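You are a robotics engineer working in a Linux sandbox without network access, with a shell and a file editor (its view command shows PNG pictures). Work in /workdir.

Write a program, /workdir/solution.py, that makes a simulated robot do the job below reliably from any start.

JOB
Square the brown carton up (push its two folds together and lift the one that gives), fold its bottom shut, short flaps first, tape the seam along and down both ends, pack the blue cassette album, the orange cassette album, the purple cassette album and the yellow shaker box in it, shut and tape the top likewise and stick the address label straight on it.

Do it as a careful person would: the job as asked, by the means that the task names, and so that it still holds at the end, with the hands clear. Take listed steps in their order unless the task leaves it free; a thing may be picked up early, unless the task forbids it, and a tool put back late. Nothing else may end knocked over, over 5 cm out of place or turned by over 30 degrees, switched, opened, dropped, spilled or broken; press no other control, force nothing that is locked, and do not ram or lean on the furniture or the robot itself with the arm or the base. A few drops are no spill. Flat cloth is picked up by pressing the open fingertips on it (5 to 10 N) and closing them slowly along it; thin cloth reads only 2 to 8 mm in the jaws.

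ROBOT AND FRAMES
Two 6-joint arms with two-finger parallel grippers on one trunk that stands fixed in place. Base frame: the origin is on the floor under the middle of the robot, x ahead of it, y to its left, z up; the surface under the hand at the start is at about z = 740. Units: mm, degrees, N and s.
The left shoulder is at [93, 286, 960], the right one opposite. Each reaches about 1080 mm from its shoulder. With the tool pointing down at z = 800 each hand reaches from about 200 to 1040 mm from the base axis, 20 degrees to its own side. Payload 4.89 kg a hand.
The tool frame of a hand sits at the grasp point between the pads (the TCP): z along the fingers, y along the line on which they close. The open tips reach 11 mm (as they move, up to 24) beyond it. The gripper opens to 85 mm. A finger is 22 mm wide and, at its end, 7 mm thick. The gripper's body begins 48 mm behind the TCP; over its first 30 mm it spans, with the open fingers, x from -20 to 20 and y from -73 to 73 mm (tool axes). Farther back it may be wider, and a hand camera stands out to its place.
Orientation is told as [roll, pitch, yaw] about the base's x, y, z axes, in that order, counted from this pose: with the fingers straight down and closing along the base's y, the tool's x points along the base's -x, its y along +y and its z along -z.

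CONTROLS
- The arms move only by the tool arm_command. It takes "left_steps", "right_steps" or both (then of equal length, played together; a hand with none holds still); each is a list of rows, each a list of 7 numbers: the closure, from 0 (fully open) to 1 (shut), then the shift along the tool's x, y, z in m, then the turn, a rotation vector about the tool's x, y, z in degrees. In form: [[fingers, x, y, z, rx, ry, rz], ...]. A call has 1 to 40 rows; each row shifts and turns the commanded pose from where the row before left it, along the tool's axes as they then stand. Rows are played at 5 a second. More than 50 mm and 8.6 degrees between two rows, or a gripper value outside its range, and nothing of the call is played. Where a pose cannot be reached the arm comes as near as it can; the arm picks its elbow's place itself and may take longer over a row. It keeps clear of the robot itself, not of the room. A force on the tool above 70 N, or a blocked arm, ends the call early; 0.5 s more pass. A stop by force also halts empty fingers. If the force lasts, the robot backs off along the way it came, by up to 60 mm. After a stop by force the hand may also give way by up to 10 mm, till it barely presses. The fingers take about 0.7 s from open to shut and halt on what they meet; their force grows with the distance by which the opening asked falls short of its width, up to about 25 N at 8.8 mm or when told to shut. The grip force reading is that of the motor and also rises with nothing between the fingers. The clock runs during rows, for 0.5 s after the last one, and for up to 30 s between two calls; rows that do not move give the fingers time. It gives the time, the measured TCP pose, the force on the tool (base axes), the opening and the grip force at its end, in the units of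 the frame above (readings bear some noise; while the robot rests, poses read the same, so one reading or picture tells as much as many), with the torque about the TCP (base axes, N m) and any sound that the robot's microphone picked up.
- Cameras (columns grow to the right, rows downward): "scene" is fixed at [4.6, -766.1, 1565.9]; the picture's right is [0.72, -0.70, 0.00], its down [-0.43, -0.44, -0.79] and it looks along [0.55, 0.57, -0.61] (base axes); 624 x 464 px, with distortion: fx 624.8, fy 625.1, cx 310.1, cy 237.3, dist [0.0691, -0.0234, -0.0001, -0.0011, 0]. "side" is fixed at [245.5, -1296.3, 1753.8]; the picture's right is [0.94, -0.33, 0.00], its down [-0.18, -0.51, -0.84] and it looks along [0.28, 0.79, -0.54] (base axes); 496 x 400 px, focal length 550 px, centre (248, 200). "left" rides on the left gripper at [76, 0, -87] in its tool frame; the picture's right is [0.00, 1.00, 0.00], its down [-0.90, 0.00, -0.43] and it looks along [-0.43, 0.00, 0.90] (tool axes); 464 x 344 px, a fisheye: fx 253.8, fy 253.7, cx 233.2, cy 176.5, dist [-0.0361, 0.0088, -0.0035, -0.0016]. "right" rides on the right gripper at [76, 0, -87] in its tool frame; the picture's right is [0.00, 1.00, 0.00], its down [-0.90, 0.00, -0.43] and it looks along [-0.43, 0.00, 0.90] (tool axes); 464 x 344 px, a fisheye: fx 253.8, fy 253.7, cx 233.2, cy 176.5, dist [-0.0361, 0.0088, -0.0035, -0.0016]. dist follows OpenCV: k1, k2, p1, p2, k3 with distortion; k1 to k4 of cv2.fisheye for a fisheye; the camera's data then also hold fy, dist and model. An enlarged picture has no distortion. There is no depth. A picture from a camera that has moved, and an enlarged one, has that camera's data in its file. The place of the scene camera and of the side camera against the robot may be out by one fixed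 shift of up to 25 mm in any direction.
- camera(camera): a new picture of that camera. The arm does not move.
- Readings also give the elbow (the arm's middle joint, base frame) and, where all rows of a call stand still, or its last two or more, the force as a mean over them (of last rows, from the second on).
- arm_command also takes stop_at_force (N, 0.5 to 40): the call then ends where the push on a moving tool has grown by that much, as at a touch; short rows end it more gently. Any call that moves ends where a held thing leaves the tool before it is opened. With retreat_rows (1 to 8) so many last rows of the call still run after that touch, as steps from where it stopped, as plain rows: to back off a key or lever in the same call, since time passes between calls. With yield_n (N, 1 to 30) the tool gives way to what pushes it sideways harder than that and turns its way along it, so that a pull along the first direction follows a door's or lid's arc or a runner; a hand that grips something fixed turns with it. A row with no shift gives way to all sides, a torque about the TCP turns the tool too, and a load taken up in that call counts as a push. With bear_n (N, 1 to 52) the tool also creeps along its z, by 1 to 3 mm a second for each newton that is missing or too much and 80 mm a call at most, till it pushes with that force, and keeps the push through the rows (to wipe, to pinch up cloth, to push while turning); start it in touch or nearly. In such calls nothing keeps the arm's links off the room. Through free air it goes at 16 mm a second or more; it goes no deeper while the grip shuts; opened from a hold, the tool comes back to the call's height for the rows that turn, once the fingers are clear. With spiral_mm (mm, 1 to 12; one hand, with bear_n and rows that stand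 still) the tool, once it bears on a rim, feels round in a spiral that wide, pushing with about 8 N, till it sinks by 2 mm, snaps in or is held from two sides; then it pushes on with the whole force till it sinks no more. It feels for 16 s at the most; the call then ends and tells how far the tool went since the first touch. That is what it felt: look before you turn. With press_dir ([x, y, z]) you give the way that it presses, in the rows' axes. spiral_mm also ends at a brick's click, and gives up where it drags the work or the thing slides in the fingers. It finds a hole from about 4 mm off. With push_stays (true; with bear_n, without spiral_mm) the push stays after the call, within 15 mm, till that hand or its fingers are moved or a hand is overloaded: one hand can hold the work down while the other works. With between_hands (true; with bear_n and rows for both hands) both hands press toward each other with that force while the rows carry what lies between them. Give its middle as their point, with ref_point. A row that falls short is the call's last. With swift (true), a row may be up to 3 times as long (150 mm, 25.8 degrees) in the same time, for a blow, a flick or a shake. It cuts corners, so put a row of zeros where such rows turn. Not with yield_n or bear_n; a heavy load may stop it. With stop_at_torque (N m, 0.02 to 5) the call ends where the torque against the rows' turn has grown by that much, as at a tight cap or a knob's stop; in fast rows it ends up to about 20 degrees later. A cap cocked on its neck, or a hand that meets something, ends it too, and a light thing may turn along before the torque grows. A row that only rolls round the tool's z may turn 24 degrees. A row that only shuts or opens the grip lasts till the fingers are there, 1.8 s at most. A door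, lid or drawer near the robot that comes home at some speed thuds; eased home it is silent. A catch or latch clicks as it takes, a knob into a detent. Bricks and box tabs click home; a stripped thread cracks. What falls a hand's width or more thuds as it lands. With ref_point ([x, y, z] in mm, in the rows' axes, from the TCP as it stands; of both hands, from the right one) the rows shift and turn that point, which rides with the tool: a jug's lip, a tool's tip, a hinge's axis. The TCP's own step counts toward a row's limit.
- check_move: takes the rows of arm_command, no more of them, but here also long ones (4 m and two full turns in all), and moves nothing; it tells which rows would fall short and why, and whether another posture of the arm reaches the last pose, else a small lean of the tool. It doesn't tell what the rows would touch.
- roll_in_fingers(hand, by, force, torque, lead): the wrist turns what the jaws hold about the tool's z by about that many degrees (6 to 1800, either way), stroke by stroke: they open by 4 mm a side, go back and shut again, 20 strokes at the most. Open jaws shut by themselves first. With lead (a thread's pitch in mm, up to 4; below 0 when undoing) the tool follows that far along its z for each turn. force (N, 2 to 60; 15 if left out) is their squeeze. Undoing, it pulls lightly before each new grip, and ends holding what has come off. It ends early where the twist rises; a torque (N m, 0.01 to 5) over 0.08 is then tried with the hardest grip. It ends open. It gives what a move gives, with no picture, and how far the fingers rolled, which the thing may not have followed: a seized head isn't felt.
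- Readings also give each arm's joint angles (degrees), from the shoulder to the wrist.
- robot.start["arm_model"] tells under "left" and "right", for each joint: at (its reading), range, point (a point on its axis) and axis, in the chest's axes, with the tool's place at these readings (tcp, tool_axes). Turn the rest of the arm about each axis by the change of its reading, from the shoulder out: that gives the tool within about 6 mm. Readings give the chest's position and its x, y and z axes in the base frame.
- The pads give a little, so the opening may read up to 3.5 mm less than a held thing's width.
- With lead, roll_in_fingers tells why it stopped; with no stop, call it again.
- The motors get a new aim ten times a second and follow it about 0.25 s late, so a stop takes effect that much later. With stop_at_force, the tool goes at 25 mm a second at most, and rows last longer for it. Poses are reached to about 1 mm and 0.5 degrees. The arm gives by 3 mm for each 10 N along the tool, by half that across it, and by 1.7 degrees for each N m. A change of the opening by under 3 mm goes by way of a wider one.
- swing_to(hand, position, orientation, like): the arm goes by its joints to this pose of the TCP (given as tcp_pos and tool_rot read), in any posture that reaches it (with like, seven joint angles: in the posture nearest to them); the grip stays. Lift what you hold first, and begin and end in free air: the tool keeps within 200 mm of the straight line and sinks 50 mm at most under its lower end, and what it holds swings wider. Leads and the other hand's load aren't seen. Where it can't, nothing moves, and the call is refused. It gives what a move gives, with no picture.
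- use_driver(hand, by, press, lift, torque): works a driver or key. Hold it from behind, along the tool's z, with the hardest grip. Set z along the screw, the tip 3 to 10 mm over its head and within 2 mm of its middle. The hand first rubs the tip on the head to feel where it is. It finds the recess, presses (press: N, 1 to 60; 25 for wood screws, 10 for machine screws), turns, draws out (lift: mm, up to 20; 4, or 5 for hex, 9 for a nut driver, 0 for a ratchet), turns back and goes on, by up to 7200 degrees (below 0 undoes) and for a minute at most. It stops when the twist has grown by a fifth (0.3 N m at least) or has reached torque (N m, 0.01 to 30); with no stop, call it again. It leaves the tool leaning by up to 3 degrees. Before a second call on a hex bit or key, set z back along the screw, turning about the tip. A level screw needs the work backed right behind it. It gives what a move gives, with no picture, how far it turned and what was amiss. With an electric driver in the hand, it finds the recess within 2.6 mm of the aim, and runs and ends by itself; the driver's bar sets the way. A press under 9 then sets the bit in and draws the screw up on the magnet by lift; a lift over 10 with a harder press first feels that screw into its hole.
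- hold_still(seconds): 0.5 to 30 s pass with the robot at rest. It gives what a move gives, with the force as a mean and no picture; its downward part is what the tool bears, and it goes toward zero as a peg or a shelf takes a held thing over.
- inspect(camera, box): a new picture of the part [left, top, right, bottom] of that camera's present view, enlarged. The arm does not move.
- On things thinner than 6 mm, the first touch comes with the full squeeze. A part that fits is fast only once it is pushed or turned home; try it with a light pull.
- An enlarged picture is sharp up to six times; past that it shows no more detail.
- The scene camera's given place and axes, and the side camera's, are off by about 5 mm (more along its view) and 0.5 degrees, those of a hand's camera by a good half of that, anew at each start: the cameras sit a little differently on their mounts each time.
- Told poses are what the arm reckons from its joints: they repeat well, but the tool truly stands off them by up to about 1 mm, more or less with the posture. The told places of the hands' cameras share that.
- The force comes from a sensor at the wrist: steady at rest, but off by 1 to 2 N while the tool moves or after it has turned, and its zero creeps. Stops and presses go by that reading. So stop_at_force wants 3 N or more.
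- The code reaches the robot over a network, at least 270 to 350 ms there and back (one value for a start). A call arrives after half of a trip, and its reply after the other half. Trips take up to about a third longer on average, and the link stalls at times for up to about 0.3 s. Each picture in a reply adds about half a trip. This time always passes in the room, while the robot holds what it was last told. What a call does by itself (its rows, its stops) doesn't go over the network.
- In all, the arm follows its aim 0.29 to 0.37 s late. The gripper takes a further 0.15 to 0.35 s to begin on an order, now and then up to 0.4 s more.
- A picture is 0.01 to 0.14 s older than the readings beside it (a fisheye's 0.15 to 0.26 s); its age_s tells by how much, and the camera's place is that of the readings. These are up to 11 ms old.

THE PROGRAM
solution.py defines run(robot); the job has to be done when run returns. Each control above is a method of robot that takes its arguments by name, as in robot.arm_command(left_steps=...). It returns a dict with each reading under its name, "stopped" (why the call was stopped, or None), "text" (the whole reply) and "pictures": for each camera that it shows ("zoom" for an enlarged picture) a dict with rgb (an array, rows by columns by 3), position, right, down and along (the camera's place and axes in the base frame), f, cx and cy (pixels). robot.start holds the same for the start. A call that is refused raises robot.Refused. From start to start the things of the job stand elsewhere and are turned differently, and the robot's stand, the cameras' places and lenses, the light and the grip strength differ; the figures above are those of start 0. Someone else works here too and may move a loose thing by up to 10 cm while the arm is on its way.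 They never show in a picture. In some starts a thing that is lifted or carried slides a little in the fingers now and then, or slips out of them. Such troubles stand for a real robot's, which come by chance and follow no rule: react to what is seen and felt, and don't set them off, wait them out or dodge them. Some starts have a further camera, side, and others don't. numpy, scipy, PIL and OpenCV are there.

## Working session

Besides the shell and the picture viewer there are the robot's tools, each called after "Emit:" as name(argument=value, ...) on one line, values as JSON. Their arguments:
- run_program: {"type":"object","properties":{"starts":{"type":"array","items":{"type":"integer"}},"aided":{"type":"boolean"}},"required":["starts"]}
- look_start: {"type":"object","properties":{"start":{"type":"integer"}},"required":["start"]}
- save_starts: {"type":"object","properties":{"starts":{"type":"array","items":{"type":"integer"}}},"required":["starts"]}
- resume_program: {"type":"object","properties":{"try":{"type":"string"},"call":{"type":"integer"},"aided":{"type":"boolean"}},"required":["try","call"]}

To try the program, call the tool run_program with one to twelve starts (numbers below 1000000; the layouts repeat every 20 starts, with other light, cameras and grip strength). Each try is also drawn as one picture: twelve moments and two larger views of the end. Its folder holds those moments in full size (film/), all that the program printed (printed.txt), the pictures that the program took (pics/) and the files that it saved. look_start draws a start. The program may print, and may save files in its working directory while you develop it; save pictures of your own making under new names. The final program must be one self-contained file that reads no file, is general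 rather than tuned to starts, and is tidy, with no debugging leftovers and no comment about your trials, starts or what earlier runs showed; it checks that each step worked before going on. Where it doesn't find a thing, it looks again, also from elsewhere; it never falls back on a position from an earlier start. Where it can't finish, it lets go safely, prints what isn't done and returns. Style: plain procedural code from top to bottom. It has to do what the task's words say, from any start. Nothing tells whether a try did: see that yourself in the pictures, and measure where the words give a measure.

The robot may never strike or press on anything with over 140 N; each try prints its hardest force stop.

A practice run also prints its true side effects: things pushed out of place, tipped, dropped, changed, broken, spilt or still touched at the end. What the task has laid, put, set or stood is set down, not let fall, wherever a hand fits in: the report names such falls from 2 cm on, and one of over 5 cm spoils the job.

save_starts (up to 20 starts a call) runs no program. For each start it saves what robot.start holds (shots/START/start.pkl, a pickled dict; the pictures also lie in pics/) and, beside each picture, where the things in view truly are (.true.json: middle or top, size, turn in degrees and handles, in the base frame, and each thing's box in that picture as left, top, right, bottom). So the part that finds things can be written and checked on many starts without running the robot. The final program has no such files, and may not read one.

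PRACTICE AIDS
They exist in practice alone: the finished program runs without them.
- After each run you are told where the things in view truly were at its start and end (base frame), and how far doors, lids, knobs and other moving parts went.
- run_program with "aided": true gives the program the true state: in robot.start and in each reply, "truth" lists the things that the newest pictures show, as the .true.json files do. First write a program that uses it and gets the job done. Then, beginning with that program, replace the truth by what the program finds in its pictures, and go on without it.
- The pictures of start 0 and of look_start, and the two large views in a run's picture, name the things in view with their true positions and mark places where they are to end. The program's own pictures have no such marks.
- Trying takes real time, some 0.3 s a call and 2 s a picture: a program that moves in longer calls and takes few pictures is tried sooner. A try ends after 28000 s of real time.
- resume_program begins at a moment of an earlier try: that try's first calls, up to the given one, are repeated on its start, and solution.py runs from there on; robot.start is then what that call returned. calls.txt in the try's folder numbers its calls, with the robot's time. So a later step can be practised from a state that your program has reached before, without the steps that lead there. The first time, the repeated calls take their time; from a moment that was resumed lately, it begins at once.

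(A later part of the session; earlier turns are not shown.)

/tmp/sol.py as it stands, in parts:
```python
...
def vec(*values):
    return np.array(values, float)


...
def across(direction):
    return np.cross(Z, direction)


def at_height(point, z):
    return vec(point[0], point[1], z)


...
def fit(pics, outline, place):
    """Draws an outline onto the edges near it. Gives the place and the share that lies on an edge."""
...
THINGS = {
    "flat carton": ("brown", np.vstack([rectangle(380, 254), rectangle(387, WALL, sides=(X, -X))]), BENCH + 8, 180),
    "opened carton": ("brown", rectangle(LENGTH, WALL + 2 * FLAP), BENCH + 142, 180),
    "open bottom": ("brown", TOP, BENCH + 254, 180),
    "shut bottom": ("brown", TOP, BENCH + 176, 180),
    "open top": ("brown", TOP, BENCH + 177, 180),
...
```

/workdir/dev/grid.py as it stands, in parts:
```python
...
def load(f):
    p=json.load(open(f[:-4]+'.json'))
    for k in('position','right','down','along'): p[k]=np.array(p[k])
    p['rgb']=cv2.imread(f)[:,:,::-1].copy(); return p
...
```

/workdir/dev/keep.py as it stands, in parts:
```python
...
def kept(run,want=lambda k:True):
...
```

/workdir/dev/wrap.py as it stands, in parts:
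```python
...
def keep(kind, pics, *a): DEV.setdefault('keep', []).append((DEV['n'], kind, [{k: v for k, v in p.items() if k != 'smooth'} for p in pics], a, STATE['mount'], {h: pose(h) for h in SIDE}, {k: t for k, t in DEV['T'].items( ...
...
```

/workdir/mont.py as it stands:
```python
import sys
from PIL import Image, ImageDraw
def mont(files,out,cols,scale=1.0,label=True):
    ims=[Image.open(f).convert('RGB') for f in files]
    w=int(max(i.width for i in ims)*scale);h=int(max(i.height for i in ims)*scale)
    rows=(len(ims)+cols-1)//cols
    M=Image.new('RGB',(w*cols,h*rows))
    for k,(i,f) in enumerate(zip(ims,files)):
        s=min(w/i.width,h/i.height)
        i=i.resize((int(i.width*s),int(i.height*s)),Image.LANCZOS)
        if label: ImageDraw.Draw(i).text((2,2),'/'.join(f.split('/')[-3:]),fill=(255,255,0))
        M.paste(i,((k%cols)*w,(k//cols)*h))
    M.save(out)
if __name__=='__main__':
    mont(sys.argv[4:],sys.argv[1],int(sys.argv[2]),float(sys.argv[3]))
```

```bash
cd /workdir; cat dev/src/6_*.py dev/src/7_*.py dev/src/8_*.py dev/src/9_*.py
```

```text
# ---------------------------------------------------------------- taping

ROLLER = vec(235.4, -35.6, 0)  # in the gun's axes
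ROLLER_RADIUS = 13.0
TAPE_PRESS = 7.0


def gun_grasp(tilt, along, up, twist=0):
    """The tool's position and axes in the gun's axes."""
    return vec(along, 0, up), rot(Y, -tilt) @ rot(Z, 180 + twist) @ DOWN


def see_grasp():
    """How the gun sits in the right hand, from the outline of its red hub."""
    take_bearings("right")
    pic = picture("right")
    hue, saturation, value = cv2.split(cv2.cvtColor(pic["smooth"], cv2.COLOR_RGB2HSV))
    red = np.uint8((abs(wrap(hue - 2)) < 16) & (saturation > 0.2) & (value > 0.06))
    red[180:] = 0
    red = cv2.morphologyEx(red, cv2.MORPH_OPEN, np.ones((5, 5), np.uint8))
    contours, _ = cv2.findContours(red, cv2.RETR_EXTERNAL, cv2.CHAIN_APPROX_NONE)
    rim = max(contours, key=cv2.contourArea, default=None)
    require(rim is not None and cv2.contourArea(rim) > 4000, "the tape gun is not seen in the hand")
    lens = np.array([[pic["f"], 0, pic["cx"]], [0, pic["fy"], pic["cy"]], [0, 0, 1]])
    rays = cv2.fisheye.undistortPoints(np.float64(rim[rim[:, 0].min(1) > 3]), lens, np.float64(pic["dist"]))[:, 0]
    (place, axes), (p, R) = camera_pose(pic), pose("right")
    eye, rays = R.T @ (place - p), np.column_stack([rays, np.ones(len(rays))]) @ axes.T @ R
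    usual, limits = vec(32, 49, 2, 0), ((-3, 5, -11, -7), (67, 85, 42, 7))

    def misfit(guess):
        point, turn = gun_grasp(*guess)
        start, lines = point + turn @ eye - HUB, rays @ turn.T
        radii = np.linalg.norm(start - lines * start[2] / lines[:, 2:], axis=1)
        return np.r_[radii - HUB_RADIUS, 0.2 * (guess - usual)]

    found = usual
    for scale in (20, 1):
        found = least_squares(misfit, found, bounds=limits, loss="cauchy", f_scale=scale).x
    require(np.median(abs(misfit(found))) < 1.5, "the tape gun sits askew in the hand")
    return gun_grasp(*found)


def at_gun(gun, grasp):
    """The hand's pose at the lying gun. It leans less near the robot and turns less at the wrist's limit."""
    p = at_height(gun[0], TRAY + 29) + rot(Z, yaw_of(gun[1])) @ grasp[0]
    for turn in (0, 2, 4, 6, 8, 10, -2, -4, -6, -8):
        R = rot(Z, yaw_of(gun[1]) + turn) @ gun_grasp(np.interp(p[0], [390, 470], [10, 30]), 0, 0)[1]
        if tilt_and_yaw("right", p, R)[2] > 0:
            break
    return p, R


def grasp_gun(guess):
    """Finds the gun and shuts the right hand on its handle. Gives the place at which it lies."""
    for again in range(4):
        before, guess = again and guess, find("right", "tape gun", guess, 300, yaw_of(guess[1]) - 90)
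        p, R = at_gun(guess, gun_grasp(30, 50, 2))
        travel(right=over("right", (p + Z * 50, R, closure(55)), BENCH + 230))
        if is_still_there("right", "tape gun", guess, before) and not move(right=(p, R), mm=5, stop_at_force=8):
            if take(22, "right"):
                return guess
            let_go(55, "right")
        move(right=(p + Z * 150, R))
    raise RuntimeError("the tape gun could not be gripped")


def lift_gun():
    move(right=shifted(aim("right"), Z * 60), mm=10)
    move(right=shifted(aim("right"), Z * 220), mm=25)


def put_gun_back(home):
    p, R = at_gun(home, gun_grasp(34, 48, 2))
    travel(right=[(p + Z * 290, R), (p + Z * 60, R)], mm=30, deg=7)
    p, R = at_gun(home, see_grasp())
    move(right=(p - Z * 8, R), mm=5, stop_at_force=9)
    let_go(55, "right")
    move(right=(p + Z * 200, R))


def roller_at(carton, grasp, along, up, pitch, push=(0, 0)):
    """The hand's pose with the roller at a point by the seam and the handle raised by a pitch.

    A push (N, along the seam and up) moves the pose on by as much as arm and grip will give.
    """
    middle, t = carton
    axes = np.column_stack([-t * cos(pitch) - Z * sin(pitch), Z * cos(pitch) - t * sin(pitch), across(t)])
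    stiff = unit(axes @ at_height(grasp[0] - ROLLER, 0))
    push = t * push[0] + Z * push[1]
    give = 2.85 * push - 2.45 * stiff * (stiff @ push)
    return middle + t * along + Z * up + give + axes @ (grasp[0] - ROLLER), axes @ grasp[1]


def stroke(carton, grasp, normal, pitch, points):
    """Rolls tape onto a face through points (along, up), pressing by feel. Gives how far out the face was felt."""
    out = carton[1] * normal[0] + Z * normal[1]

    def pressing(point, newtons, lift):
        return shifted(roller_at(carton, grasp, *point, pitch, -vec(*normal) * newtons), out * lift)

    softness = (pressing(points[0], 0, 0)[0] - pressing(points[0], 1, 0)[0]) @ out
    move(right=[pressing(points[0], 0, 6)] * 2, mm=8, deg=4)
    zero, offset = force("right"), 0
    for point in points:
        for _ in range(5):
            move(right=pressing(point, TAPE_PRESS, offset), mm=7)
            felt = (force("right") - zero) @ out
            offset += np.clip(0.8 * (felt - TAPE_PRESS) * softness, -5, 8)
            if felt > TAPE_PRESS - 1.5:
                break
    return offset


def steady(carton):
    """Puts the left hand on the carton's edge, out of the gun's way, unless it is there already."""
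    middle, t = carton
    w = across(t)
    edge = on_flap(middle - w * 78.8 - Z * CARD / 2, -w, lean(-w, 45), OPEN_TIPS)
    if apart(aim("left"), edge(90, 24)) > 10:
        travel(left=[shifted(aim("left"), Z * 30 + t * 20), shifted(edge(90, 24, 60), t * 80 - w * 60), edge(90, 24, 25)])
        hold_down(edge(90, 24), 20)


def tape_seam(carton):
    """Lays one strip up the far end, along the seam and down the near end, and cuts it.

    Does not begin, and gives False, if the handle has slid to the very tips of the fingers.
    """
    end, top = LENGTH / 2 + CARD + ROLLER_RADIUS, ROLLER_RADIUS

    def carry(*stations, mm=8):
        move(right=[roller_at(carton, grasp, *station) for station in stations], mm=mm, deg=4)

    travel(right=roller_at(carton, gun_grasp(34, 48, 2), -150, 70, 88), mm=30, deg=7)
    grasp = see_grasp()
    if grasp[0][2] > 12:
        return False
    carry((-end - 20, -46, 88), mm=20)
    out = stroke(carton, grasp, (-1, 0), 88, [(-end, -46), (-end, -11)]) + 4
    carry((-end - out, -11, 88), (-end - out, 7, 84), (-end + 8, top + 5, 78))
    grasp = see_grasp()
    out = stroke(carton, grasp, (0, 1), 75, [(-109, top), (-90, top), (-52, top)]) + 4
    steady(carton)  # the tape and the roller now hold the flaps
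    carry((-52, top + out, 75))
    grasp = see_grasp()
    out = stroke(carton, grasp, (0, 1), 52, [(-52, top), (-10, top), (60, top), (110, top)]) + 4
    carry((110, top + out, 52), (end - 8, top + 5, 44), (end + 5, 7, 38))
    grasp = see_grasp()
    wall = end + stroke(carton, grasp, (1, 0), 38, [(end, -13), (end, -30), (end, -47)])

    # Raising the handle brings the blade onto the tape.
    STATE["heard"] = ""
    for pitch in range(44, 60, 3):
        carry((wall, -47, pitch, (-3, 0)))
        if "snap" in STATE["heard"]:
            break
    carry((end + 35, -47, pitch), (end + 35, 50, 66), mm=20)
    travel(left=aside("left"))
    return True


def tape_contrast(pic, spot, along, w):
    """By how much the tint at a spot of the seam differs from that of the card on either side."""
    offsets = np.arange(-40, 41)
    rgb, _ = sample(pic, np.log(pic["smooth"] + 0.01), spot + np.arange(-4, 5)[:, None, None] * along + offsets[:, None] * w)
    tint = rgb[..., ::2] - rgb[..., 1:2]
    seam, *sides = (np.median(tint[:, part], axis=(0, 1)) for part in (abs(offsets) < 17, offsets > 30, offsets < -30))
    return min(np.linalg.norm(seam - side) for side in sides)


def is_taped(end, carton):
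    """Looks whether the tape runs all along the seam and down both ends."""
    middle, t = carton
    views = {}
    for hand, side in SIDE.items():
        slant = (across(t) - t) * 0.45 * side
        views[hand] = over(hand, viewpoint(hand, middle + t * side * 100, 230, yaw_of(t) - 90 * side, slant), middle[2] + 100)
    pics = look(**views)
    middle, t = locate(pics, "shut " + end, carton, 30, 10) or carton
    contrasts = []
    for pic, out in zip(pics, (t, -t)):
        contrasts += [tape_contrast(pic, middle + out * along, t, across(t)) for along in (10, 50, 90, 106)]
        contrasts += [tape_contrast(pic, middle + out * 119 - Z * depth, Z, across(t)) for depth in (16, 30)]
    return min(contrasts) > 0.045


def tape(end, carton, places):
    """Fetches the gun, tapes the shut face that the left hand holds down, and puts the gun back."""
    gun, home, laid = places["tape gun"], None, False
    for _ in range(5):
        gun = grasp_gun(gun)
        home = places["tape gun"] = home or gun
        try:
            lift_gun()
            laid = laid or tape_seam(carton)
            put_gun_back(home)
        except Slipped:
            gun = aim("right")[0], gun[1]
            continue
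        gun = home
        if laid:
            laid = is_taped(end, carton)
            travel(right=aside("right"))
            carton = find_carton("left", "shut " + end, carton)
            if laid:
                return carton
            hold_seam(carton)
    raise RuntimeError("the tape does not cover the seam")


# ---------------------------------------------------------------- turning over and packing

# what is packed, its place along the carton, and by how much it leans inward while it is lowered
PACKING = (("blue album", -87, 15), ("orange album", 87, -15), ("purple album", 27, 0), ("yellow shaker", -34, 0))


def turn_over(carton, goal):
    """Squeezes the long walls between the fingertips of both hands and turns the carton upright."""
    start, end = at_height(carton[0], BENCH + FLAP + WALL / 2), at_height(goal[0], BENCH + 50)
    high = at_height((start + end) / 2, BENCH + 250)

    def hands(middle, t, pitch, roll, gap):
        turn, ways = rot(across(t), -roll), {}
        edge = 11 * np.clip(pitch / 3, -1, 1)
        for hand, side in SIDE.items():
            out = -across(t) * side
            R = frame(-out * cos(pitch) - Z * sin(pitch), x=out * sin(pitch) - Z * cos(pitch))
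            touch = out * (WIDTH / 2 + CARD + gap) + Z * (edge - 25)
            ways[hand] = (middle + turn @ (touch - R @ vec(-edge, 0, 11)), turn @ R, 0)
        return ways

    def on_the_way(stage):
        first, last = start + Z * 30, end + Z * 30
        path = np.array([first, 0.4 * first + 0.6 * high, high, high, high, 0.4 * last + 0.6 * high, last])
        *middle, pitch, roll = (np.interp(stage, range(7), values) for values in
                                (*path.T, (55, 30, 12, 0, -12, -30, -50), (0, 12, 45, 90, 135, 168, 180)))
        return hands(vec(*middle), unit(carton[1] + (goal[1] - carton[1]) * stage / 6), pitch, roll, gap)

    travel(**{hand: over(hand, way, BENCH + 260) for hand, way in hands(start, carton[1], 55, 0, 25).items()})
    move(**hands(start, carton[1], 55, 0, 12), mm=4)
    zero = force("right") - force("left")
    for gap in (-3, -4, -5.5, -7):
        move(**hands(start, carton[1], 55, 0, gap), mm=8)
        squeeze = (force("right") - force("left") - zero) @ across(carton[1]) / 2
        if squeeze > 7:
            break
    require(squeeze > 5, "the carton is not between the hands")
    move(**on_the_way(0), mm=10)
    move(**both([on_the_way(stage) for stage in np.linspace(0, 6, 37)[1:]]), mm=30, deg=8.4)
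    move(**both([hands(end, goal[1], -50, 180, opened) for opened in (gap, gap, 25)]), mm=6)
    move(**{hand: shifted(way, Z * 200) for hand, way in hands(end, goal[1], -50, 180, 60).items()})


def item_grasp(name):
    """The tool's position and axes from the middle of an item's foot (x along it), and the gripped width."""
    if "album" in name:
        R = frame(lean(-X, 25)[:, 2], x=X)
        return vec(20, 0, 48) - R[:, 2] * 22.5, R, 38
    return vec(0, 0, 63), lean(X, 0), 52


def easiest(grasps):
    """The left hand's grasp that keeps the arm on its own side. Far out it leans a little, to reach."""
    options = []
    for p, R, closed in grasps:
        for slant in range(-12, 13, 3):
            leaned = rot(across(R[:, 1]), slant) @ R
            reach = wrist("left", p, leaned)
            cost = np.linalg.norm(reach + R[:, 0] * 40 - vec(560, 400, 0)) + 10 * abs(slant)
            cost += 10 * max(0, np.linalg.norm(reach) - REACH - 10) + 1000 * (tilt_and_yaw("left", p, leaned)[2] < 5)
            options.append((cost, (p, leaned, closed)))
    return min(options, key=lambda option: option[0])[1]


def pick_item(name, guess):
    """Finds an item and lifts it with the left hand."""
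    point, R, width = item_grasp(name)
    for again in range(4):
        before, guess = again and guess, find("left", name, guess, 250, height=BENCH + 250)
        turns = [rot(Z, yaw_of(guess[1]) + turn) for turn in range(0, 360, THINGS[name][3])]
        grasp = easiest([(at_height(guess[0], TRAY) + turn @ point, turn @ R, closure(width + 20)) for turn in turns])
        travel(left=over("left", shifted(grasp, Z * 45), BENCH + 200))
        if is_still_there("left", name, guess, before) and not move(left=grasp, mm=5, stop_at_force=6):
            if take(width, "left"):
                inward = X * np.clip(850 - grasp[0][0], -100, 0)
                move(left=[shifted(grasp[:2], -grasp[1][:, 2] * 20), shifted(grasp[:2], Z * 90 + inward / 8),
                           shifted(grasp[:2], Z * 215 + inward)])
                return
            grip(left=grasp[2])
        move(left=shifted(grasp, Z * 100))
    raise RuntimeError(f"the {name} could not be gripped")


def place_item(name, carton, along, slant):
    """Lowers the held item onto the carton's floor and lets go. False if it meets something before."""
    point, R, width = item_grasp(name)
    t, w = carton[1], across(carton[1])
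    foot = at_height(carton[0], TRAY) + t * along
    tilt = rot(w, slant)
    axes = tilt @ rot(Z, yaw_of(w if "album" in name else t))
    if "album" in name:
        corner = t * width / 2 * np.sign(slant)
        foot = foot + w * 10 + corner - tilt @ corner
    down, up = (foot + axes @ point, axes @ R), tilt @ Z
    travel(left=shifted(down, up * 215), mm=35)
    if not move(left=shifted(down, up * 14), mm=5, stop_at_force=4):
        move(left=shifted(down, -up * 6), mm=2.5, stop_at_force=3)
    on_floor = (pose("left")[0] - down[0]) @ up < 32
    if on_floor:
        let_go(width + 7, "left")
    move(left=[shifted(aim("left"), up * 25), shifted(down, up * 215)], mm=25)
    return on_floor


def is_packed(name, carton, along):
    """Whether the left camera, above the open carton, sees an item's outline at its place."""
    w = across(carton[1])
    top = at_height(carton[0], THINGS[name][2] + 2) + carton[1] * along + w * 10 * ("album" in name)
    pic = picture("left")
    return any(fit([pic], THINGS[name][1], (top + w * shift, w))[1] > 0.7 for shift in (0, -10, 10, -20))


def pack(spot, places):
    carton = bring_to(spot, "open top", spot)
    for name, along, slant in PACKING:
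        for _ in range(4):
            try:
                if "left" in STATE["holding"]:  # the carton was not where it had been seen
                    travel(left=(aside("left")[-1][0], None))
                    carton = find_carton("right", "open top", carton)
                    travel(right=aside("right"))
                else:
                    pick_item(name, places[name])
                if place_item(name, carton, along, slant):
                    break
            except Slipped:
                places[name] = aim("left")[0], X
        else:
            raise RuntimeError(f"the {name} could not be put into the carton")
        carton = bring_to(spot, "open top", carton)
        require(is_packed(name, carton, along), f"the {name} is not at its place in the carton")
    return carton


# ---------------------------------------------------------------- the label

THIRD = 38.0  # of the label's length; it bends between its thirds
LABEL_ASIDE = 38.0  # from the seam: the middle of a long flap


def label_axes(direction, slope, skew):
    """Along and normal to the label's raised end, and the axes of the tool that pinches it."""
    tilt = rot(across(direction), slope)
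    return tilt @ direction, tilt @ Z, frame(tilt @ rot(Z, skew) @ direction, y=tilt @ Z)


def pick_label(guess, skew):
    """Raises the label's free end with the lower finger, pinches it and draws the label off the feeder."""
    for again in range(4):
        before, guess = again and guess, find("right", "label", guess, 220, turn=60, height=BENCH + 200)
        middle, direction = guess
        along, normal, R = label_axes(direction, 50, skew)
        side = across(direction)

        def at_end(slope, gap=34):
            end = middle - direction * THIRD / 2 - rot(side, slope) @ direction * THIRD
            return end + along * 12 - side * 14 - R[:, 2] * 24 + normal * gap / 2, R, closure(gap)

        travel(right=over("right", shifted(at_end(0), Z * 40 - direction * 20), BENCH + 220), mm=30)
        approach = [shifted(at_end(-2), -direction * 20), at_end(-2)]
        if is_still_there("right", "label", guess, before) and not move(right=approach, mm=5, stop_at_force=5):
            # The shutting fingers bend it the rest of the way, before it can spring off the feeder.
            move(right=[at_end(12), at_end(25), shifted(at_end(25), -along * 2.5)], mm=3)
            grip(right=1)
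            move(right=shifted(aim("right"), -along * 40), mm=4)
        move(right=shifted(aim("right"), Z * 90), mm=10)
        if 0.15 < opening("right") < 2:
            return
    raise RuntimeError("the label could not be gripped")


def stick_label(carton, skew):
    """Lays the label along the carton's top, far end first, and presses each third of it down."""
    t, w = carton[1], across(carton[1])
    middle = carton[0] + w * LABEL_ASIDE
    along, normal, R = label_axes(-t, 60, skew)
    tips = on_flap(middle - Z * CARD / 2, -t, frame(lean(-t - w, 30)[:, 2], x=-t), SHUT_TIPS)

    def holding(far_slope, middle_slope, gap=0):
        bend = middle - t * 1.5 * THIRD + Z + (rot(-w, far_slope) + rot(-w, middle_slope)) @ t * THIRD
        return bend - along * 26 + w * 14 - R[:, 2] * 24 + normal * gap / 2, R, closure(gap)

    start, above = aim("right")[0], shifted(holding(66, 64), Z * 25)
    travel(right=[(vec(max(start[0], 560), start[1], BENCH + 250), None),
                  (at_height(carton[0] + vec(20, -135, 0), BENCH + 250), R), above], mm=25)
    move(right=[holding(*slopes) for slopes in ((66, 64), (66, 64), (40, 54), (20, 44), (0, 32))], mm=5)
    travel(left=over("left", tips(90, -THIRD, 20), BENCH + 200))
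    hold_down(tips(90, -THIRD), 7)
    move(right=[holding(0, 32, gap) for gap in (4, 8, 12, 16, 16, 16)])
    move(right=shifted(aim("right"), -along * 30 - normal * 3), mm=3)
    move(right=shifted(aim("right"), Z * 60 - R[:, 2] * 40 - Y * 50), mm=15)
    for spot in (0, THIRD):
        move(left=tips(90, spot - THIRD, 12), mm=6)
        hold_down(tips(90, spot), 7)
    travel(left=tips(90, THIRD, 100), right=aside("right"))


def label(carton, guess):
    """Fetches the label, sticks it on and looks whether it sits straight."""
    skew = np.interp(guess[0][0], [405, 430], [74, 70])  # close to the robot the wrist has to stay off the arm
    travel(left=aside("left"))
    pick_label(guess, skew)
    carton = find_carton("left", "shut top", carton)
    travel(left=aside("left"))
    stick_label(carton, skew)
    carton = find_carton("left", "shut top", carton)
    stuck = find_carton("left", "stuck label", shifted(carton, across(carton[1]) * LABEL_ASIDE))
    require(within(stuck[0], carton, 124, 90) and abs(stuck[1] @ carton[1]) > cos(6), "the label is not straight on the carton")


# ---------------------------------------------------------------- the job

STEPS = ("square the carton up", "fold the bottom shut", "tape the bottom", "pack the four things",
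         "fold the top shut", "tape the top", "stick the label on")


def do_job(to_do):
    """Takes the steps in their order and strikes each off the list once it has worked."""
    places, bench = survey()
    opened = square_up(places, bench)
    spot = work_place(bench)
    carton = stand_up(opened, vec(np.clip(bench[2] + 195, 510, 600), spot[0][1], BENCH))
    to_do.pop(0)
    carton = shut("bottom", spot, carton)
    to_do.pop(0)
    carton = tape("bottom", carton, places)
    to_do.pop(0)
    turn_over(carton, spot)
    carton = pack(spot, places)
    to_do.pop(0)
    carton = shut("top", spot, carton)
    to_do.pop(0)
    carton = tape("top", carton, places)
    to_do.pop(0)
    label(carton, places["label"])
    to_do.pop(0)


def clear_hands():
    """Sets down whatever the hands still hold, opens them and takes them away from the work."""
    take_bearings(*SIDE)
    holding = list(STATE["holding"])
    STATE["holding"].clear()
    if holding:
        move(**{hand: (at_height(aim(hand)[0], BENCH + 20), None) for hand in holding}, mm=10, stop_at_force=8)
    for hand in SIDE:
        let_go(min(85, opening(hand) + 20), hand)
    travel(**{hand: aside(hand) for hand in SIDE})


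def run(robot):
    STATE.update(robot=robot, readings=robot.start, heard="", aim={}, holding={},
                 grip=dict.fromkeys(SIDE, 0), mount={hand: np.zeros(6) for hand in SIDE})
    take_bearings(*SIDE)
    to_do = list(STEPS)
    try:
        do_job(to_do)
    except (RuntimeError, robot.Refused) as trouble:
        print(f"Stopped: {trouble}. Not done: {', '.join(to_do)}.")
    try:
        clear_hands()
    except (RuntimeError, robot.Refused) as trouble:
        print(f"The hands could not be taken clear: {trouble}.")
```

```bash
cd /workdir; cat dev/wrap.py dev/keep.py dev/sum.sh build.sh
```

```text
# ---------------------------------------------------------------- dev only
import sys, pickle, traceback, base64, copy
np.set_printoptions(precision=1, suppress=True, linewidth=200)
DEV = dict(n=0, log=[], T={}, snap={}, line=0)
def LOG(*a): DEV['log'].append(' '.join(str(x) for x in a))
def small(loc):
    out = {}
    for k, v in loc.items():
        try:
            if k not in ('robot', 'bench', 'pics', 'pic') and len(pickle.dumps(v)) < 5000: out[k] = copy.deepcopy(v)
        except Exception: pass
    return out
def where():
    f = sys._getframe(2); out = []; loc = {}
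    while f:
        n = f.f_code.co_name
        if n in (JOB, 'run', '<module>'):
            loc.update(small(f.f_locals))
            if f.f_lineno != DEV['line']: DEV['line'] = f.f_lineno; LOG('== after call', DEV['n'], 'line', f.f_lineno, out[-1:])
            break
        if n not in ('move', 'travel', 'look', 'picture', 'grip', '<listcomp>', 'g'): out.append('%s:%d' % (n, f.f_lineno)); loc.update(small(f.f_locals))
        f = f.f_back
    DEV['snap'][DEV['n']] = (DEV['line'], loc, small({k: v for k, v in STATE.items() if k != 'readings'}))
    return '<'.join(out[:2])
_call = call
def call(control, **k):
    w = where(); r = _call(control, **k); DEV['n'] += 1
    if control == 'camera':
        for t in r.get('truth') or []: DEV['T'][t['name']] = dict(t, n=DEV['n'])
    if control == 'arm_command':
        LOG(DEV['n'], '%.0fs' % r['clock'], w, *['%s%s F%s o%.1f' % (h[0], np.int32(np.round(r[h + '_tcp_pos'])), force(h), opening(h)) for h in SIDE if h + '_steps' in k],
            *[l[:150] for l in r['text'].splitlines() if re.match('heard|stopped|.*out of reach', l)])
    elif control == 'camera': LOG(DEV['n'], 'pic', k['camera'], w)
    return r
def true_place(name):
    T = {k: t for k, t in DEV['T'].items() if t['n'] > DEV['n'] - 2 or DEV['n'] < 25}; c = lambda n: vec(*T[n]['centre']); B = 'brown carton'
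    if name == 'flat carton': return c(B) + 77 * heading(T[B]['yaw']), T[B]['yaw']
    if name == 'opened carton': return c(B + ' back wall'), T[B]['yaw']
    if name == 'tape gun': return vec(*T['red tape gun']['handles'][0]), T['red tape gun']['yaw']
    if 'label' in name: return c('address label'), T['address label']['yaw'] + 90
    if name[:4] in ('open', 'shut'):
        a, b = (B + ' left wall', B + ' right wall') if B + ' left wall' in T and B + ' right wall' in T else (B, B + ' back wall')
        return (c(a) + c(b)) / 2, T[B]['yaw'] if B in T else yaw_of(c(a) - c(b))
    n = [k for k in T if k.startswith(name.split()[0]) and 'plug' not in k][0]; return c(n), T[n]['yaw']
def spy(name, report):
    f = globals()[name]
    def g(*a, **k):
        r = f(*a, **k)
        try: report(r, *a)
        except Exception as e: LOG('   spy', name, repr(e))
        return r
    globals()[name] = g
spy('search', lambda r, *a: DEV.update(score=r[1])); spy('fit', lambda r, *a: DEV.update(share=r[1], last=r[0]))
def keep(kind, pics, *a): DEV.setdefault('keep', []).append((DEV['n'], kind, [{k: v for k, v in p.items() if k != 'smooth'} for p in pics], a, STATE['mount'], {h: pose(h) for h in SIDE}, {k: t for k, t in DEV['T'].items() if t['n'] > DEV['n'] - 2}))
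spy('picture', lambda r, *a: DEV.update(pic=r))
def rep_locate(r, pics, name, *a):
    keep(sys._getframe(2).f_code.co_name, pics, name, *a)
    p = r or DEV['last']; err = ''
    try: c, y = true_place(name); err = 'err %s %.1f' % ((p[0] - c)[:2], wrap(yaw_of(p[1]) - y, 90))
    except (KeyError, IndexError): pass
    ang = ' '.join('%s%.0f' % (''.join(w[0] for w in n.split()[2:4]), t['now']) for n, t in sorted(DEV['T'].items()) if 'now' in t and t['n'] > DEV['n'] - 2) if THINGS[name][0] == 'brown' and name[0] != 'f' else ''
    LOG('   LOC', name, 'ok' if r else 'NONE', p[0][:2], '%.1f s%.2f q%.2f' % (yaw_of(p[1]), DEV['score'], DEV['share']), err, ang)
spy('locate', rep_locate)
def rep_grasp(r):
    keep('grasp', [DEV['pic']])
    s = 'None'
    if r: s = '%s tau %.1f' % (r[0], np.degrees(np.arctan2(r[1][0, 2], -r[1][2, 2])))
    g = DEV['T'].get('red tape gun')
    if g:
        p, R = pose('right'); h = R.T @ (vec(*g['handles'][0]) - p); d = R.T @ (vec(*g['centre']) - p) - h; tau = np.arctan2(d[2], d[0])
        s += ' true u %.1f w %.1f tau %.1f' % (-h @ vec(np.cos(tau), 0, np.sin(tau)), -h @ vec(np.sin(tau), 0, -np.cos(tau)), np.degrees(tau))
    LOG('   GRASP', s)
spy('see_grasp', rep_grasp); spy('calibrate', lambda *a: LOG('   MOUNT', STATE['mount'])); spy('map_bench', lambda r, *a: cv2.imwrite('bench.png', np.uint8(np.clip(r[1] * 4 + 60 * (r[1] > 0), 0, 255))))
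for _n in [n for n in globals() if n.startswith('is_') or n in ('roomy_place', 'work_place')]: spy(_n, lambda r, *a, n=_n: LOG('   ' + n.upper(), r))
JOB = 'do_job' if 'do_job' in globals() else 'run'
_run = run
_job = do_job
def do_job_(to_do):
    try: _job(to_do)
    except Exception as e:
        print('FAIL after call', DEV['n'], ['%s:%d' % (f.name, f.lineno) for f in traceback.extract_tb(e.__traceback__)][1:]); raise
do_job = do_job_
spy('is_packed', lambda r, *a: keep('packed', [DEV['pic']], *a))
def run(robot):
    try:
        if 'SNAP' in globals():
            line, loc, st = pickle.loads(base64.b64decode(SNAP)); STATE.update(st, robot=robot, readings=robot.start); DEV['n'] = SNAPN
            globals().update({k: v for k, v in loc.items() if k not in globals()}); exec(CODE, globals(), loc)
        else: _run(robot)
    except Exception as e:
        print('FAIL after call', DEV['n'], repr(e)[:200], ['%s:%d' % (f.name, f.lineno) for f in traceback.extract_tb(e.__traceback__)][1:])
    print('calls', DEV['n'], 'clock', STATE['readings'].get('clock'))
    open('log.txt', 'w').write('\n'.join(DEV['log']) + '\n'); pickle.dump(DEV['snap'], open('snap.pkl', 'wb')); pickle.dump([(*k[:2], [{a: None if a == 'rgb' else b for a, b in dict(p, sum=int(p['rgb'].sum())).items()} for p in k[2]], *k[3:]) for k in DEV.get('keep', [])], open('keep.pkl', 'wb'))
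"""from keep import *: loads dev/src; kept(rundir) -> [(n, caller, pics, args, mount, poses, truth)] with pictures restored; use(k) sets STATE"""
import glob,pickle,numpy as np,cv2
from PIL import Image
exec(''.join(open(f).read() for f in sorted(glob.glob('/workdir/dev/src/*.py'))))
np.set_printoptions(precision=1, suppress=True, linewidth=200)
def kept(run,want=lambda k:True):
    ims={}
    for f in glob.glob(run+'/pics/*.png'):
        im=np.array(Image.open(f).convert('RGB')); ims[int(im.sum())]=im,f
    for k in pickle.load(open(run+'/keep.pkl','rb')):
        if not want(k): continue
        if any(p['sum'] not in ims for p in k[2]): print('missing pic',run,k[0]); continue
        for p in k[2]: p['rgb'],p['file']=ims[p['sum']]; p['smooth']=cv2.GaussianBlur(np.float32(p['rgb'])/255,(0,0),.8)
        STATE['mount']=k[4]; STATE['readings']={}; STATE['aim']={}
        for h,(p,R) in k[5].items(): STATE['readings'].update({h+'_tcp_pos':p,h+'_tool_rot':Rotation.from_matrix(R@DOWN).as_euler('xyz',degrees=True)})
        yield k
#!/bin/bash
# one line per run: checks, stops, label error, biggest force
for r in "$@"; do echo "${r#runs/} still:$(grep IS_STILL $r/log.txt | awk '{printf substr($2,1,1)}') taped:$(grep IS_TAPED $r/log.txt | awk '{printf substr($2,1,1)}') packed:$(grep IS_PACKED $r/log.txt | awk '{printf substr($2,1,1)}') none:$(grep 'LOC.*NONE' $r/log.txt | grep -v flat | awk '{printf "%s%s,",$2,$3}') left:$(grep 'held thing left' $r/log.txt | awk '{printf "%s@%s,",$1,$3}') $(grep 'LOC stuck' $r/log.txt | tail -1 | cut -c19-) maxF:$(python3 -c "
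import re,sys
b=(0,)
for l in open('$r/log.txt'):
    for m in re.findall(r'F\[(.*?)\]',l):
        b=max(b,(round(sum(float(x)**2 for x in m.split())**.5),l.split()[2]))
print(*b)")"; done
#!/bin/bash
# build.sh final | dev | resume RUN CALL  (code on stdin)
cd /workdir; cat dev/src/*.py > solution.py
[ "$1" != final ] && cat dev/wrap.py >> solution.py
[ "$1" = resume ] && python3 -c "
import pickle,base64,sys
def __getattr__(n):
    if n.startswith('__'): raise AttributeError(n)
    return type(n,(),{})
s=pickle.load(open('runs/$2/snap.pkl','rb')); k=max(k for k in s if k<=$3); line,loc,st=s[k]
code=sys.stdin.read()
if k!=$3: code='STATE[\"aim\"]={h:pose(h) for h in SIDE}\n'+code
print('SNAPN=$3\nSNAP=%r\nCODE=%r'%(base64.b64encode(pickle.dumps(s[k])),code))" >> solution.py
python3 -c "import ast;ast.parse(open('solution.py').read())"
```

```bash
cd /workdir/dev; cat > /tmp/p.py <<'E'
import sys; sys.path.insert(0,'/workdir/dev')
from keep import *
for run in sorted(glob.glob('/workdir/runs/051*'))+sorted(glob.glob('/workdir/runs/046*')):
    if not glob.glob(run+'/keep.pkl'): continue
    s=run[-11:]
    for k in kept(run,lambda k:k[1]=='packed'):
        name,carton,along=k[3]; pic=k[2][0]
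        w=across(carton[1]); top=at_height(carton[0],THINGS[name][2]+2)+carton[1]*along+w*10*('album' in name)
        r=[fit([pic],THINGS[name][1],(top+w*sh,w)) for sh in (0,-10,10,-20)]
        b=max(r,key=lambda x:x[1])
        T=[t for n,t in k[6].items() if n.startswith(name.split()[0]) and 'plug' not in n]
        d=vec(*T[0]['centre'])-top if T else np.zeros(3)
        s+=' | %s %.2f (%.0f %.0f) true(%.0f %.0f)'%(name[:3],b[1],(b[0][0]-top)@carton[1],(b[0][0]-top)@w,d@carton[1],d@w)
        if b[1]<0.72: print(pic['file'])
    print(s)
E
python3 /tmp/p.py
```

```text
051_start13 | blu 1.00 (1 1) true(3 -0) | ora 1.00 (-1 1) true(-0 1) | pur 1.00 (-9 1) true(-5 -0) | yel 1.00 (6 -1) true(4 -1)
051_start19 | blu 1.00 (-0 0) true(-2 0) | ora 1.00 (-1 0) true(-3 -0) | pur 1.00 (-8 -1) true(-5 -1) | yel 1.00 (8 -1) true(4 -1)
/051_start3 | blu 1.00 (2 2) true(2 1) | ora 1.00 (-2 1) true(-2 -0) | pur 0.89 (-9 0) true(-6 -1) | yel 1.00 (5 1) true(3 0)
/workdir/runs/051_start32/pics/252_left.png
051_start32 | blu 1.00 (3 1) true(2 2) | ora 1.00 (-3 2) true(-2 2) | pur 0.51 (1 -1) true(-7 -1)
051_start38 | blu 1.00 (1 -0) true(2 -1) | ora 1.00 (-4 0) true(-4 -1) | pur 1.00 (-10 -0) true(-4 -1) | yel 1.00 (6 0) true(4 -1)
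/051_start6 | blu 1.00 (2 2) true(2 2) | ora 1.00 (-2 1) true(-4 1) | pur 1.00 (-9 -2) true(-6 -1) | yel 1.00 (7 1) true(4 1)
/051_start8 | blu 1.00 (1 2) true(1 2) | ora 1.00 (-0 1) true(-1 1) | pur 1.00 (-9 -1) true(-6 -1) | yel 1.00 (7 -1) true(3 -1)
/051_start9 | blu 1.00 (1 0) true(1 -0) | ora 1.00 (-1 -0) true(-2 0) | pur 1.00 (-9 0) true(-6 -0) | yel 1.00 (7 -1) true(3 -1)Traceback (most recent call last):
  File "/tmp/p.py", line 7, in <module>
    name,carton,along=k[3]; pic=k[2][0]
    ^^^^^^^^^^^^^^^^^
ValueError: not enough values to unpack (expected 3, got 2)
```

```bash
cd /workdir; python3 mont.py /tmp/m.png 2 1.5 runs/051_start32/pics/252_left.png runs/051_start3/film/$(ls runs/051_start3/film | tail -1); ls runs/051_start3 runs/051_start3/film; grep -n "slide_flat\|ROOMY\|LOC flat\|open_carton" runs/051_start3/log.txt | cut -c1-220 | head -40
```

```text
runs/051_start3:
bench.png
calls.txt
film
film.png
keep.pkl
log.txt
pics
printed.txt
snap.pkl
solution.py

runs/051_start3/film:
00_0s.png
01_43s.png
02_71s.png
03_116s.png
04_169s.png
05_217s.png
06_304s.png
07_388s.png
08_544s.png
09_753s.png
10_839s.png
11_940s.png
22:   LOC flat carton ok [674.5  47.5] -92.4 s0.82 q0.83 err [-0.8 -0.5] -0.4 
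29:   LOC flat carton ok [673.5  47.4] -92.8 s0.73 q0.75 err [-1.8 -0.6] -0.8 
30:   ROOMY_PLACE (array([589.5,  65.4, 748. ]), array([-0., -1.,  0.]))
31:25 43s slide_flat:621<square_up:680 l[678 168 785] F[ 4.7  1.4 -8.9] o85.2 r[667 -71 786] F[-3.8  1.9  2.7] o85.2
32:26 45s slide_flat:622<square_up:680 l[680 167 773] F[ 4.6  1.8 -9.3] o85.2 r[668 -73 773] F[-3.8  2.   3.4] o85.2
33:27 46s slide_flat:624<square_up:680 l[680 167 761] F[ 4.4  2.2 -6.4] o85.2 r[668 -72 763] F[-4.2  1.8  8.3] o85.2
34:28 48s press:262<slide_flat:625 l[680 167 760] F[ 4.1  2.  -3. ] o85.6 r[668 -72 763] F[-5.2  0.8 11.2] o85.6
35:29 49s press:262<slide_flat:625 l[680 167 760] F[ 3.7  2.  -2.3] o85.6 r[668 -72 763] F[-5.6  0.2 13.4] o85.6
36:30 50s press:262<slide_flat:625 l[680 168 760] F[ 3.   2.3 -0.1] o85.6 r[668 -72 763] F[-5.1  0.3 13.2] o85.6
37:31 54s slide_flat:626<square_up:680 l[597 184 760] F[ 7.9  1.5 -1.6] o86.4 r[585 -55 762] F[ 0.9  0.4 11.1] o86.4
38:32 55s slide_flat:627<square_up:680 l[595 185 768] F[  5.3   1.7 -10.4] o85.2 r[584 -55 769] F[-2.7  1.6  2.1] o85.2 stopped in row 3 (left hand): the held thing left the tool; the commanded pose is now the measured o
39:33 56s slide_flat:627<square_up:680 l[594 185 800] F[  4.5   1.6 -10. ] o85.2 r[583 -55 800] F[-3.5  1.9  2.3] o85.2
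43:   LOC flat carton ok [593.8  64.5] -92.9 s0.67 q0.72 err [-0.1 -0.7] 0.1 
44:   ROOMY_PLACE (array([587.8,  67.5, 748. ]), array([-0.1, -1. ,  0. ]))
45:38 70s slide_flat:621<square_up:680 l[600 185 785] F[ 4.6  2.  -9.1] o85.2 r[588 -56 785] F[-3.7  2.1  2.8] o85.2
46:39 72s slide_flat:622<square_up:680 l[600 184 773] F[ 4.7  2.1 -9.1] o85.2 r[588 -56 773] F[-3.3  1.7  3. ] o85.2
47:40 74s slide_flat:624<square_up:680 l[600 184 761] F[ 4.3  2.2 -6.5] o85.2 r[587 -55 763] F[-4.2  1.1  8.1] o85.2
48:41 75s press:262<slide_flat:625 l[600 184 761] F[ 4.1  2.1 -3.8] o85.2 r[588 -55 763] F[-5.6  0.2 12.9] o85.6
49:42 76s press:262<slide_flat:625 l[600 184 760] F[ 3.   2.5 -0.4] o85.6 r[588 -55 763] F[-5.5  0.6 12.8] o85.6
50:43 78s slide_flat:626<square_up:680 l[596 186 760] F[ 7.6  0.6 -3.4] o86.0 r[583 -53 763] F[-1.2 -0.2 12.1] o85.6
51:44 79s slide_flat:627<square_up:680 l[594 187 800] F[ 4.6  1.7 -9.9] o85.2 r[582 -53 800] F[-3.4  1.8  2.5] o85.2
55:   LOC flat carton ok [590.1  66.6] -93.0 s0.68 q0.74 err [-0.9 -1.5] -0.0 
56:   ROOMY_PLACE (array([590.1,  66.6, 748. ]), array([-0., -1.,  0.]))
57:49 94s open_carton:655<square_up:684 l[601 262 793] F[ 7.   1.3 -8.2] o50.4 r[ 579 -139  787] F[-3.5  1.5  3.2] o50.4
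58:50 96s open_carton:656<square_up:684 l[600 262 768] F[ 0.1 -0.2  0.1] o50.4 r[ 580 -140  763] F[0.2 0.5 0. ] o50.4
59:51 99s open_carton:660<square_up:684 l[601 265 766] F[-4.1  0.3  7.7] o50.8
60:52 101s open_carton:661<square_up:684 l[601 265 766] F[-2.8 28.2  7.9] o50.8 r[ 580 -140  762] F[ -2.4 -31.8  -0.4] o50.4
61:53 110s open_carton:668<square_up:684 l[594 155 939] F[-3.3  2.6 -1.3] o50.4 r[584 -74 901] F[-0.5 -1.6 -0.9] o50.4
62:54 116s open_carton:668<square_up:684 l[598 228 824] F[-2.3  0.5 -0.8] o50.4 r[ 581 -118  875] F[ 0.1  0.2 -0.7] o50.4
63:55 119s open_carton:669<square_up:684 l[600 262 825] F[-2.4  0.2 -1.3] o50.4 r[ 580 -152  874] F[ 0.3  0.6 -1.4] o50.4
67:   LOC flat carton NONE [531.8  34.9] -92.8 s0.34 q0.31 err [-57.2   2.7] 0.2 
```

View /tmp/m.png

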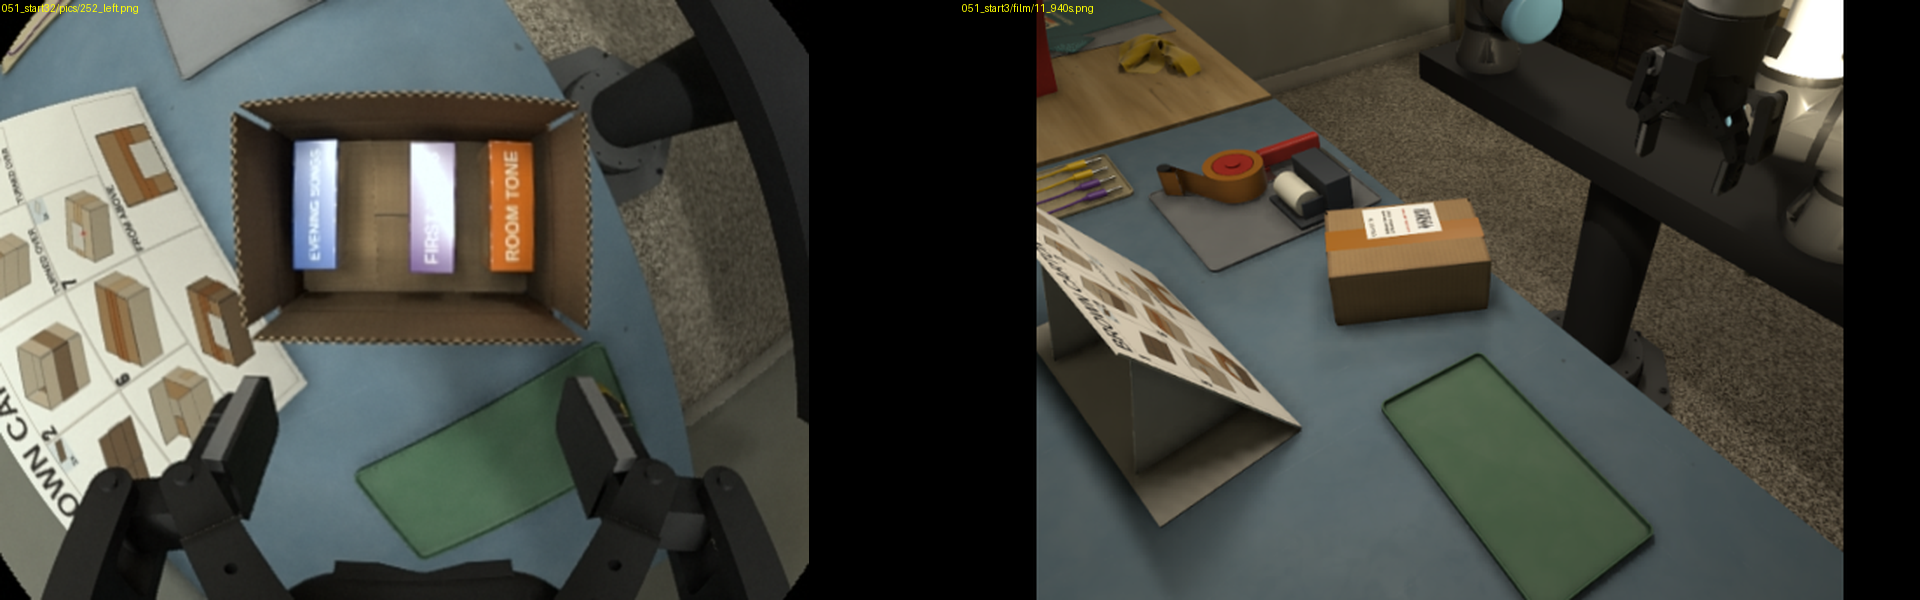

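```bash
cd /workdir; cat dev/moved.py; cat > /tmp/p.py <<'E'
import pickle,numpy as np
for k in pickle.load(open('/workdir/runs/051_start3/keep.pkl','rb')):
    for n,t in k[6].items():
        if 'tray' in n: print(k[0],k[1],k[3][0] if k[3] else '',n,t['centre'],t.get('yaw'))
E
python3 /tmp/p.py | cut -c1-150 | grep -i order
```

```text
import sys,json,glob,pickle,numpy as np
for run in sys.argv[1:]:
    s=int(run.split('start')[1])%20; T={}
    for f in glob.glob(f'shots/{s}/pics/*.true.json'):
        j=json.load(open(f)); j=j if isinstance(j,list) else j.get('things',j)
        for t in j: T[t['name']]=t
    seen={}
    for k in pickle.load(open(run+'/keep.pkl','rb')):
        for n,t in k[6].items():
            if n in T and 'centre' in t and n not in seen and 'wall' not in n and 'flap' not in n:
                d=np.array(t['centre'])-T[n]['centre']
                if np.linalg.norm(d)>4: seen[n]=(k[0],np.int32(d).tolist())
    print(run[5:],'; '.join(f'{n.split()[0]}{n.split()[-1][:4]}@{v[0]}{v[1]}' for n,v in seen.items() if np.linalg.norm(v[1])<130))
168 find blue album order tray [727.0, 403.0, 746.0] -3.0
187 find orange album order tray [727.0, 403.0, 746.0] -3.0
205 find purple album order tray [727.0, 403.0, 746.0] -3.0
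224 find yellow shaker order tray [727.0, 403.0, 746.0] -3.0
```

```bash
cd /workdir; python3 dev/moved.py runs/051*; grep -h -o '"name": "order tray"[^}]*' shots/3/pics/*.true.json | head -2; python3 - <<'E'
import json,glob
for f in glob.glob('/workdir/shots/3/pics/*.true.json'):
    j=json.load(open(f)); j=j if isinstance(j,list) else j.get('things',j)
    for t in j:
        if 'tray' in t['name']: print(f[-20:],t)
E
awk '$1>=222 && $1<=240' runs/051_start3/log.txt | cut -c1-200
```

```text
051_start13 browncart@35[0, -36, 0]; addresslabe@305[-41, 2, 101]
051_start19 browncart@36[18, 1, 0]; addresslabe@329[-40, 0, 100]
051_start3 browncart@37[-80, 17, 0]; bluealbu@59[-5, -19, 0]; orangealbu@59[-8, -20, 0]; purplealbu@59[-10, -19, 0]; yellowbox@59[-2, -20, 0]; ordertray@168[-6, -20, 0]; addresslabe@332[-40, -1, 102]
051_start32 
051_start38 browncart@35[4, -35, 0]; addresslabe@309[-39, 0, 103]
051_start6 browncart@36[14, 28, 0]; addresslabe@322[-39, -1, 103]
051_start8 browncart@36[-18, 30, 0]; addresslabe@323[-39, -1, 100]
051_start9 browncart@35[2, -35, 0]; redplug@146[0, 41, 0]; addresslabe@313[-39, 3, 101]
"name": "order tray", "centre": [733.0, 423.0, 746.0], "size": [170.0, 330.0, 12.0], "yaw": -5.0, "tilt": 0, "foot_top_z": [740.0, 752.0], "box": [128, 164, 329, 256]
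"name": "order tray", "centre": [733.0, 423.0, 746.0], "size": [170.0, 330.0, 12.0], "yaw": -5.0, "tilt": 0, "foot_top_z": [740.0, 752.0], "box": [382, 141, 486, 229]
s/000_side.true.json {'name': 'order tray', 'centre': [733.0, 423.0, 746.0], 'size': [170.0, 330.0, 12.0], 'yaw': -5.0, 'tilt': 0, 'foot_top_z': [740.0, 752.0], 'box': [197, 145, 253, 206]}
/000_scene.true.json {'name': 'order tray', 'centre': [733.0, 423.0, 746.0], 'size': [170.0, 330.0, 12.0], 'yaw': -5.0, 'tilt': 0, 'foot_top_z': [740.0, 752.0], 'box': [271, 280, 485, 476]}
/000_right.true.json {'name': 'order tray', 'centre': [733.0, 423.0, 746.0], 'size': [170.0, 330.0, 12.0], 'yaw': -5.0, 'tilt': 0, 'foot_top_z': [740.0, 752.0], 'box': [382, 141, 486, 229]}
s/000_left.true.json {'name': 'order tray', 'centre': [733.0, 423.0, 746.0], 'size': [170.0, 330.0, 12.0], 'yaw': -5.0, 'tilt': 0, 'foot_top_z': [740.0, 752.0], 'box': [128, 164, 329, 256]}
222 578s find:510<pick_item:1113 l[788 304 960] F[ 3.9  0.6 -6.7] o84.8
224 pic left find:510<pick_item:1113
225 585s pick_item:1116<pack:1167 l[731 285 852] F[  8.1   1.7 -16.7] o72.8
226 pic left is_still_there:526<pick_item:1117
227 588s pick_item:1117<pack:1167 l[731 285 807] F[ 0.1 -0.5 -0.2] o72.8
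228 591s take:243<pick_item:1118 l[731 284 808] F[0.4 0.2 2.4] o50.8
229 594s pick_item:1120<pack:1167 l[ 731  284 1022] F[ 0.2  0.2 -0.8] o50.8
230 597s place_item:1139<pack:1168 l[ 659   35 1021] F[-3.  -0.8  4.9] o50.8
231 606s place_item:1140<pack:1168 l[659  36 825] F[ 0.3 -0.4 -0.2] o50.8
232 607s place_item:1140<pack:1168 l[659  36 820] F[-0.3 -0.4 -0.4] o50.8
233 609s place_item:1141<pack:1168 l[659  36 811] F[0.4 0.2 0.4] o50.8 stopped in row 6 (left hand): the force on the tool changed by as much as was asked; the commanded pose now lies on the row's lin
234 610s let_go:253<place_item:1144 l[659  36 811] F[ 0.6 -0.1 -0.1] o58.8
235 613s place_item:1145<pack:1168 l[ 658   36 1022] F[-0.1  0.3 -0.9] o58.8
236 617s bring_to:819<pack:1174 r[ 520 -400 1090] F[-4.9  4.1  4.3] o85.2
237 622s find:510<find_carton:533 l[ 653   99 1084] F[-4.9 -1.5  9.7] o85.2
239 pic left find:510<find_carton:533
240 pic left is_packed:1153<pack:1175
```

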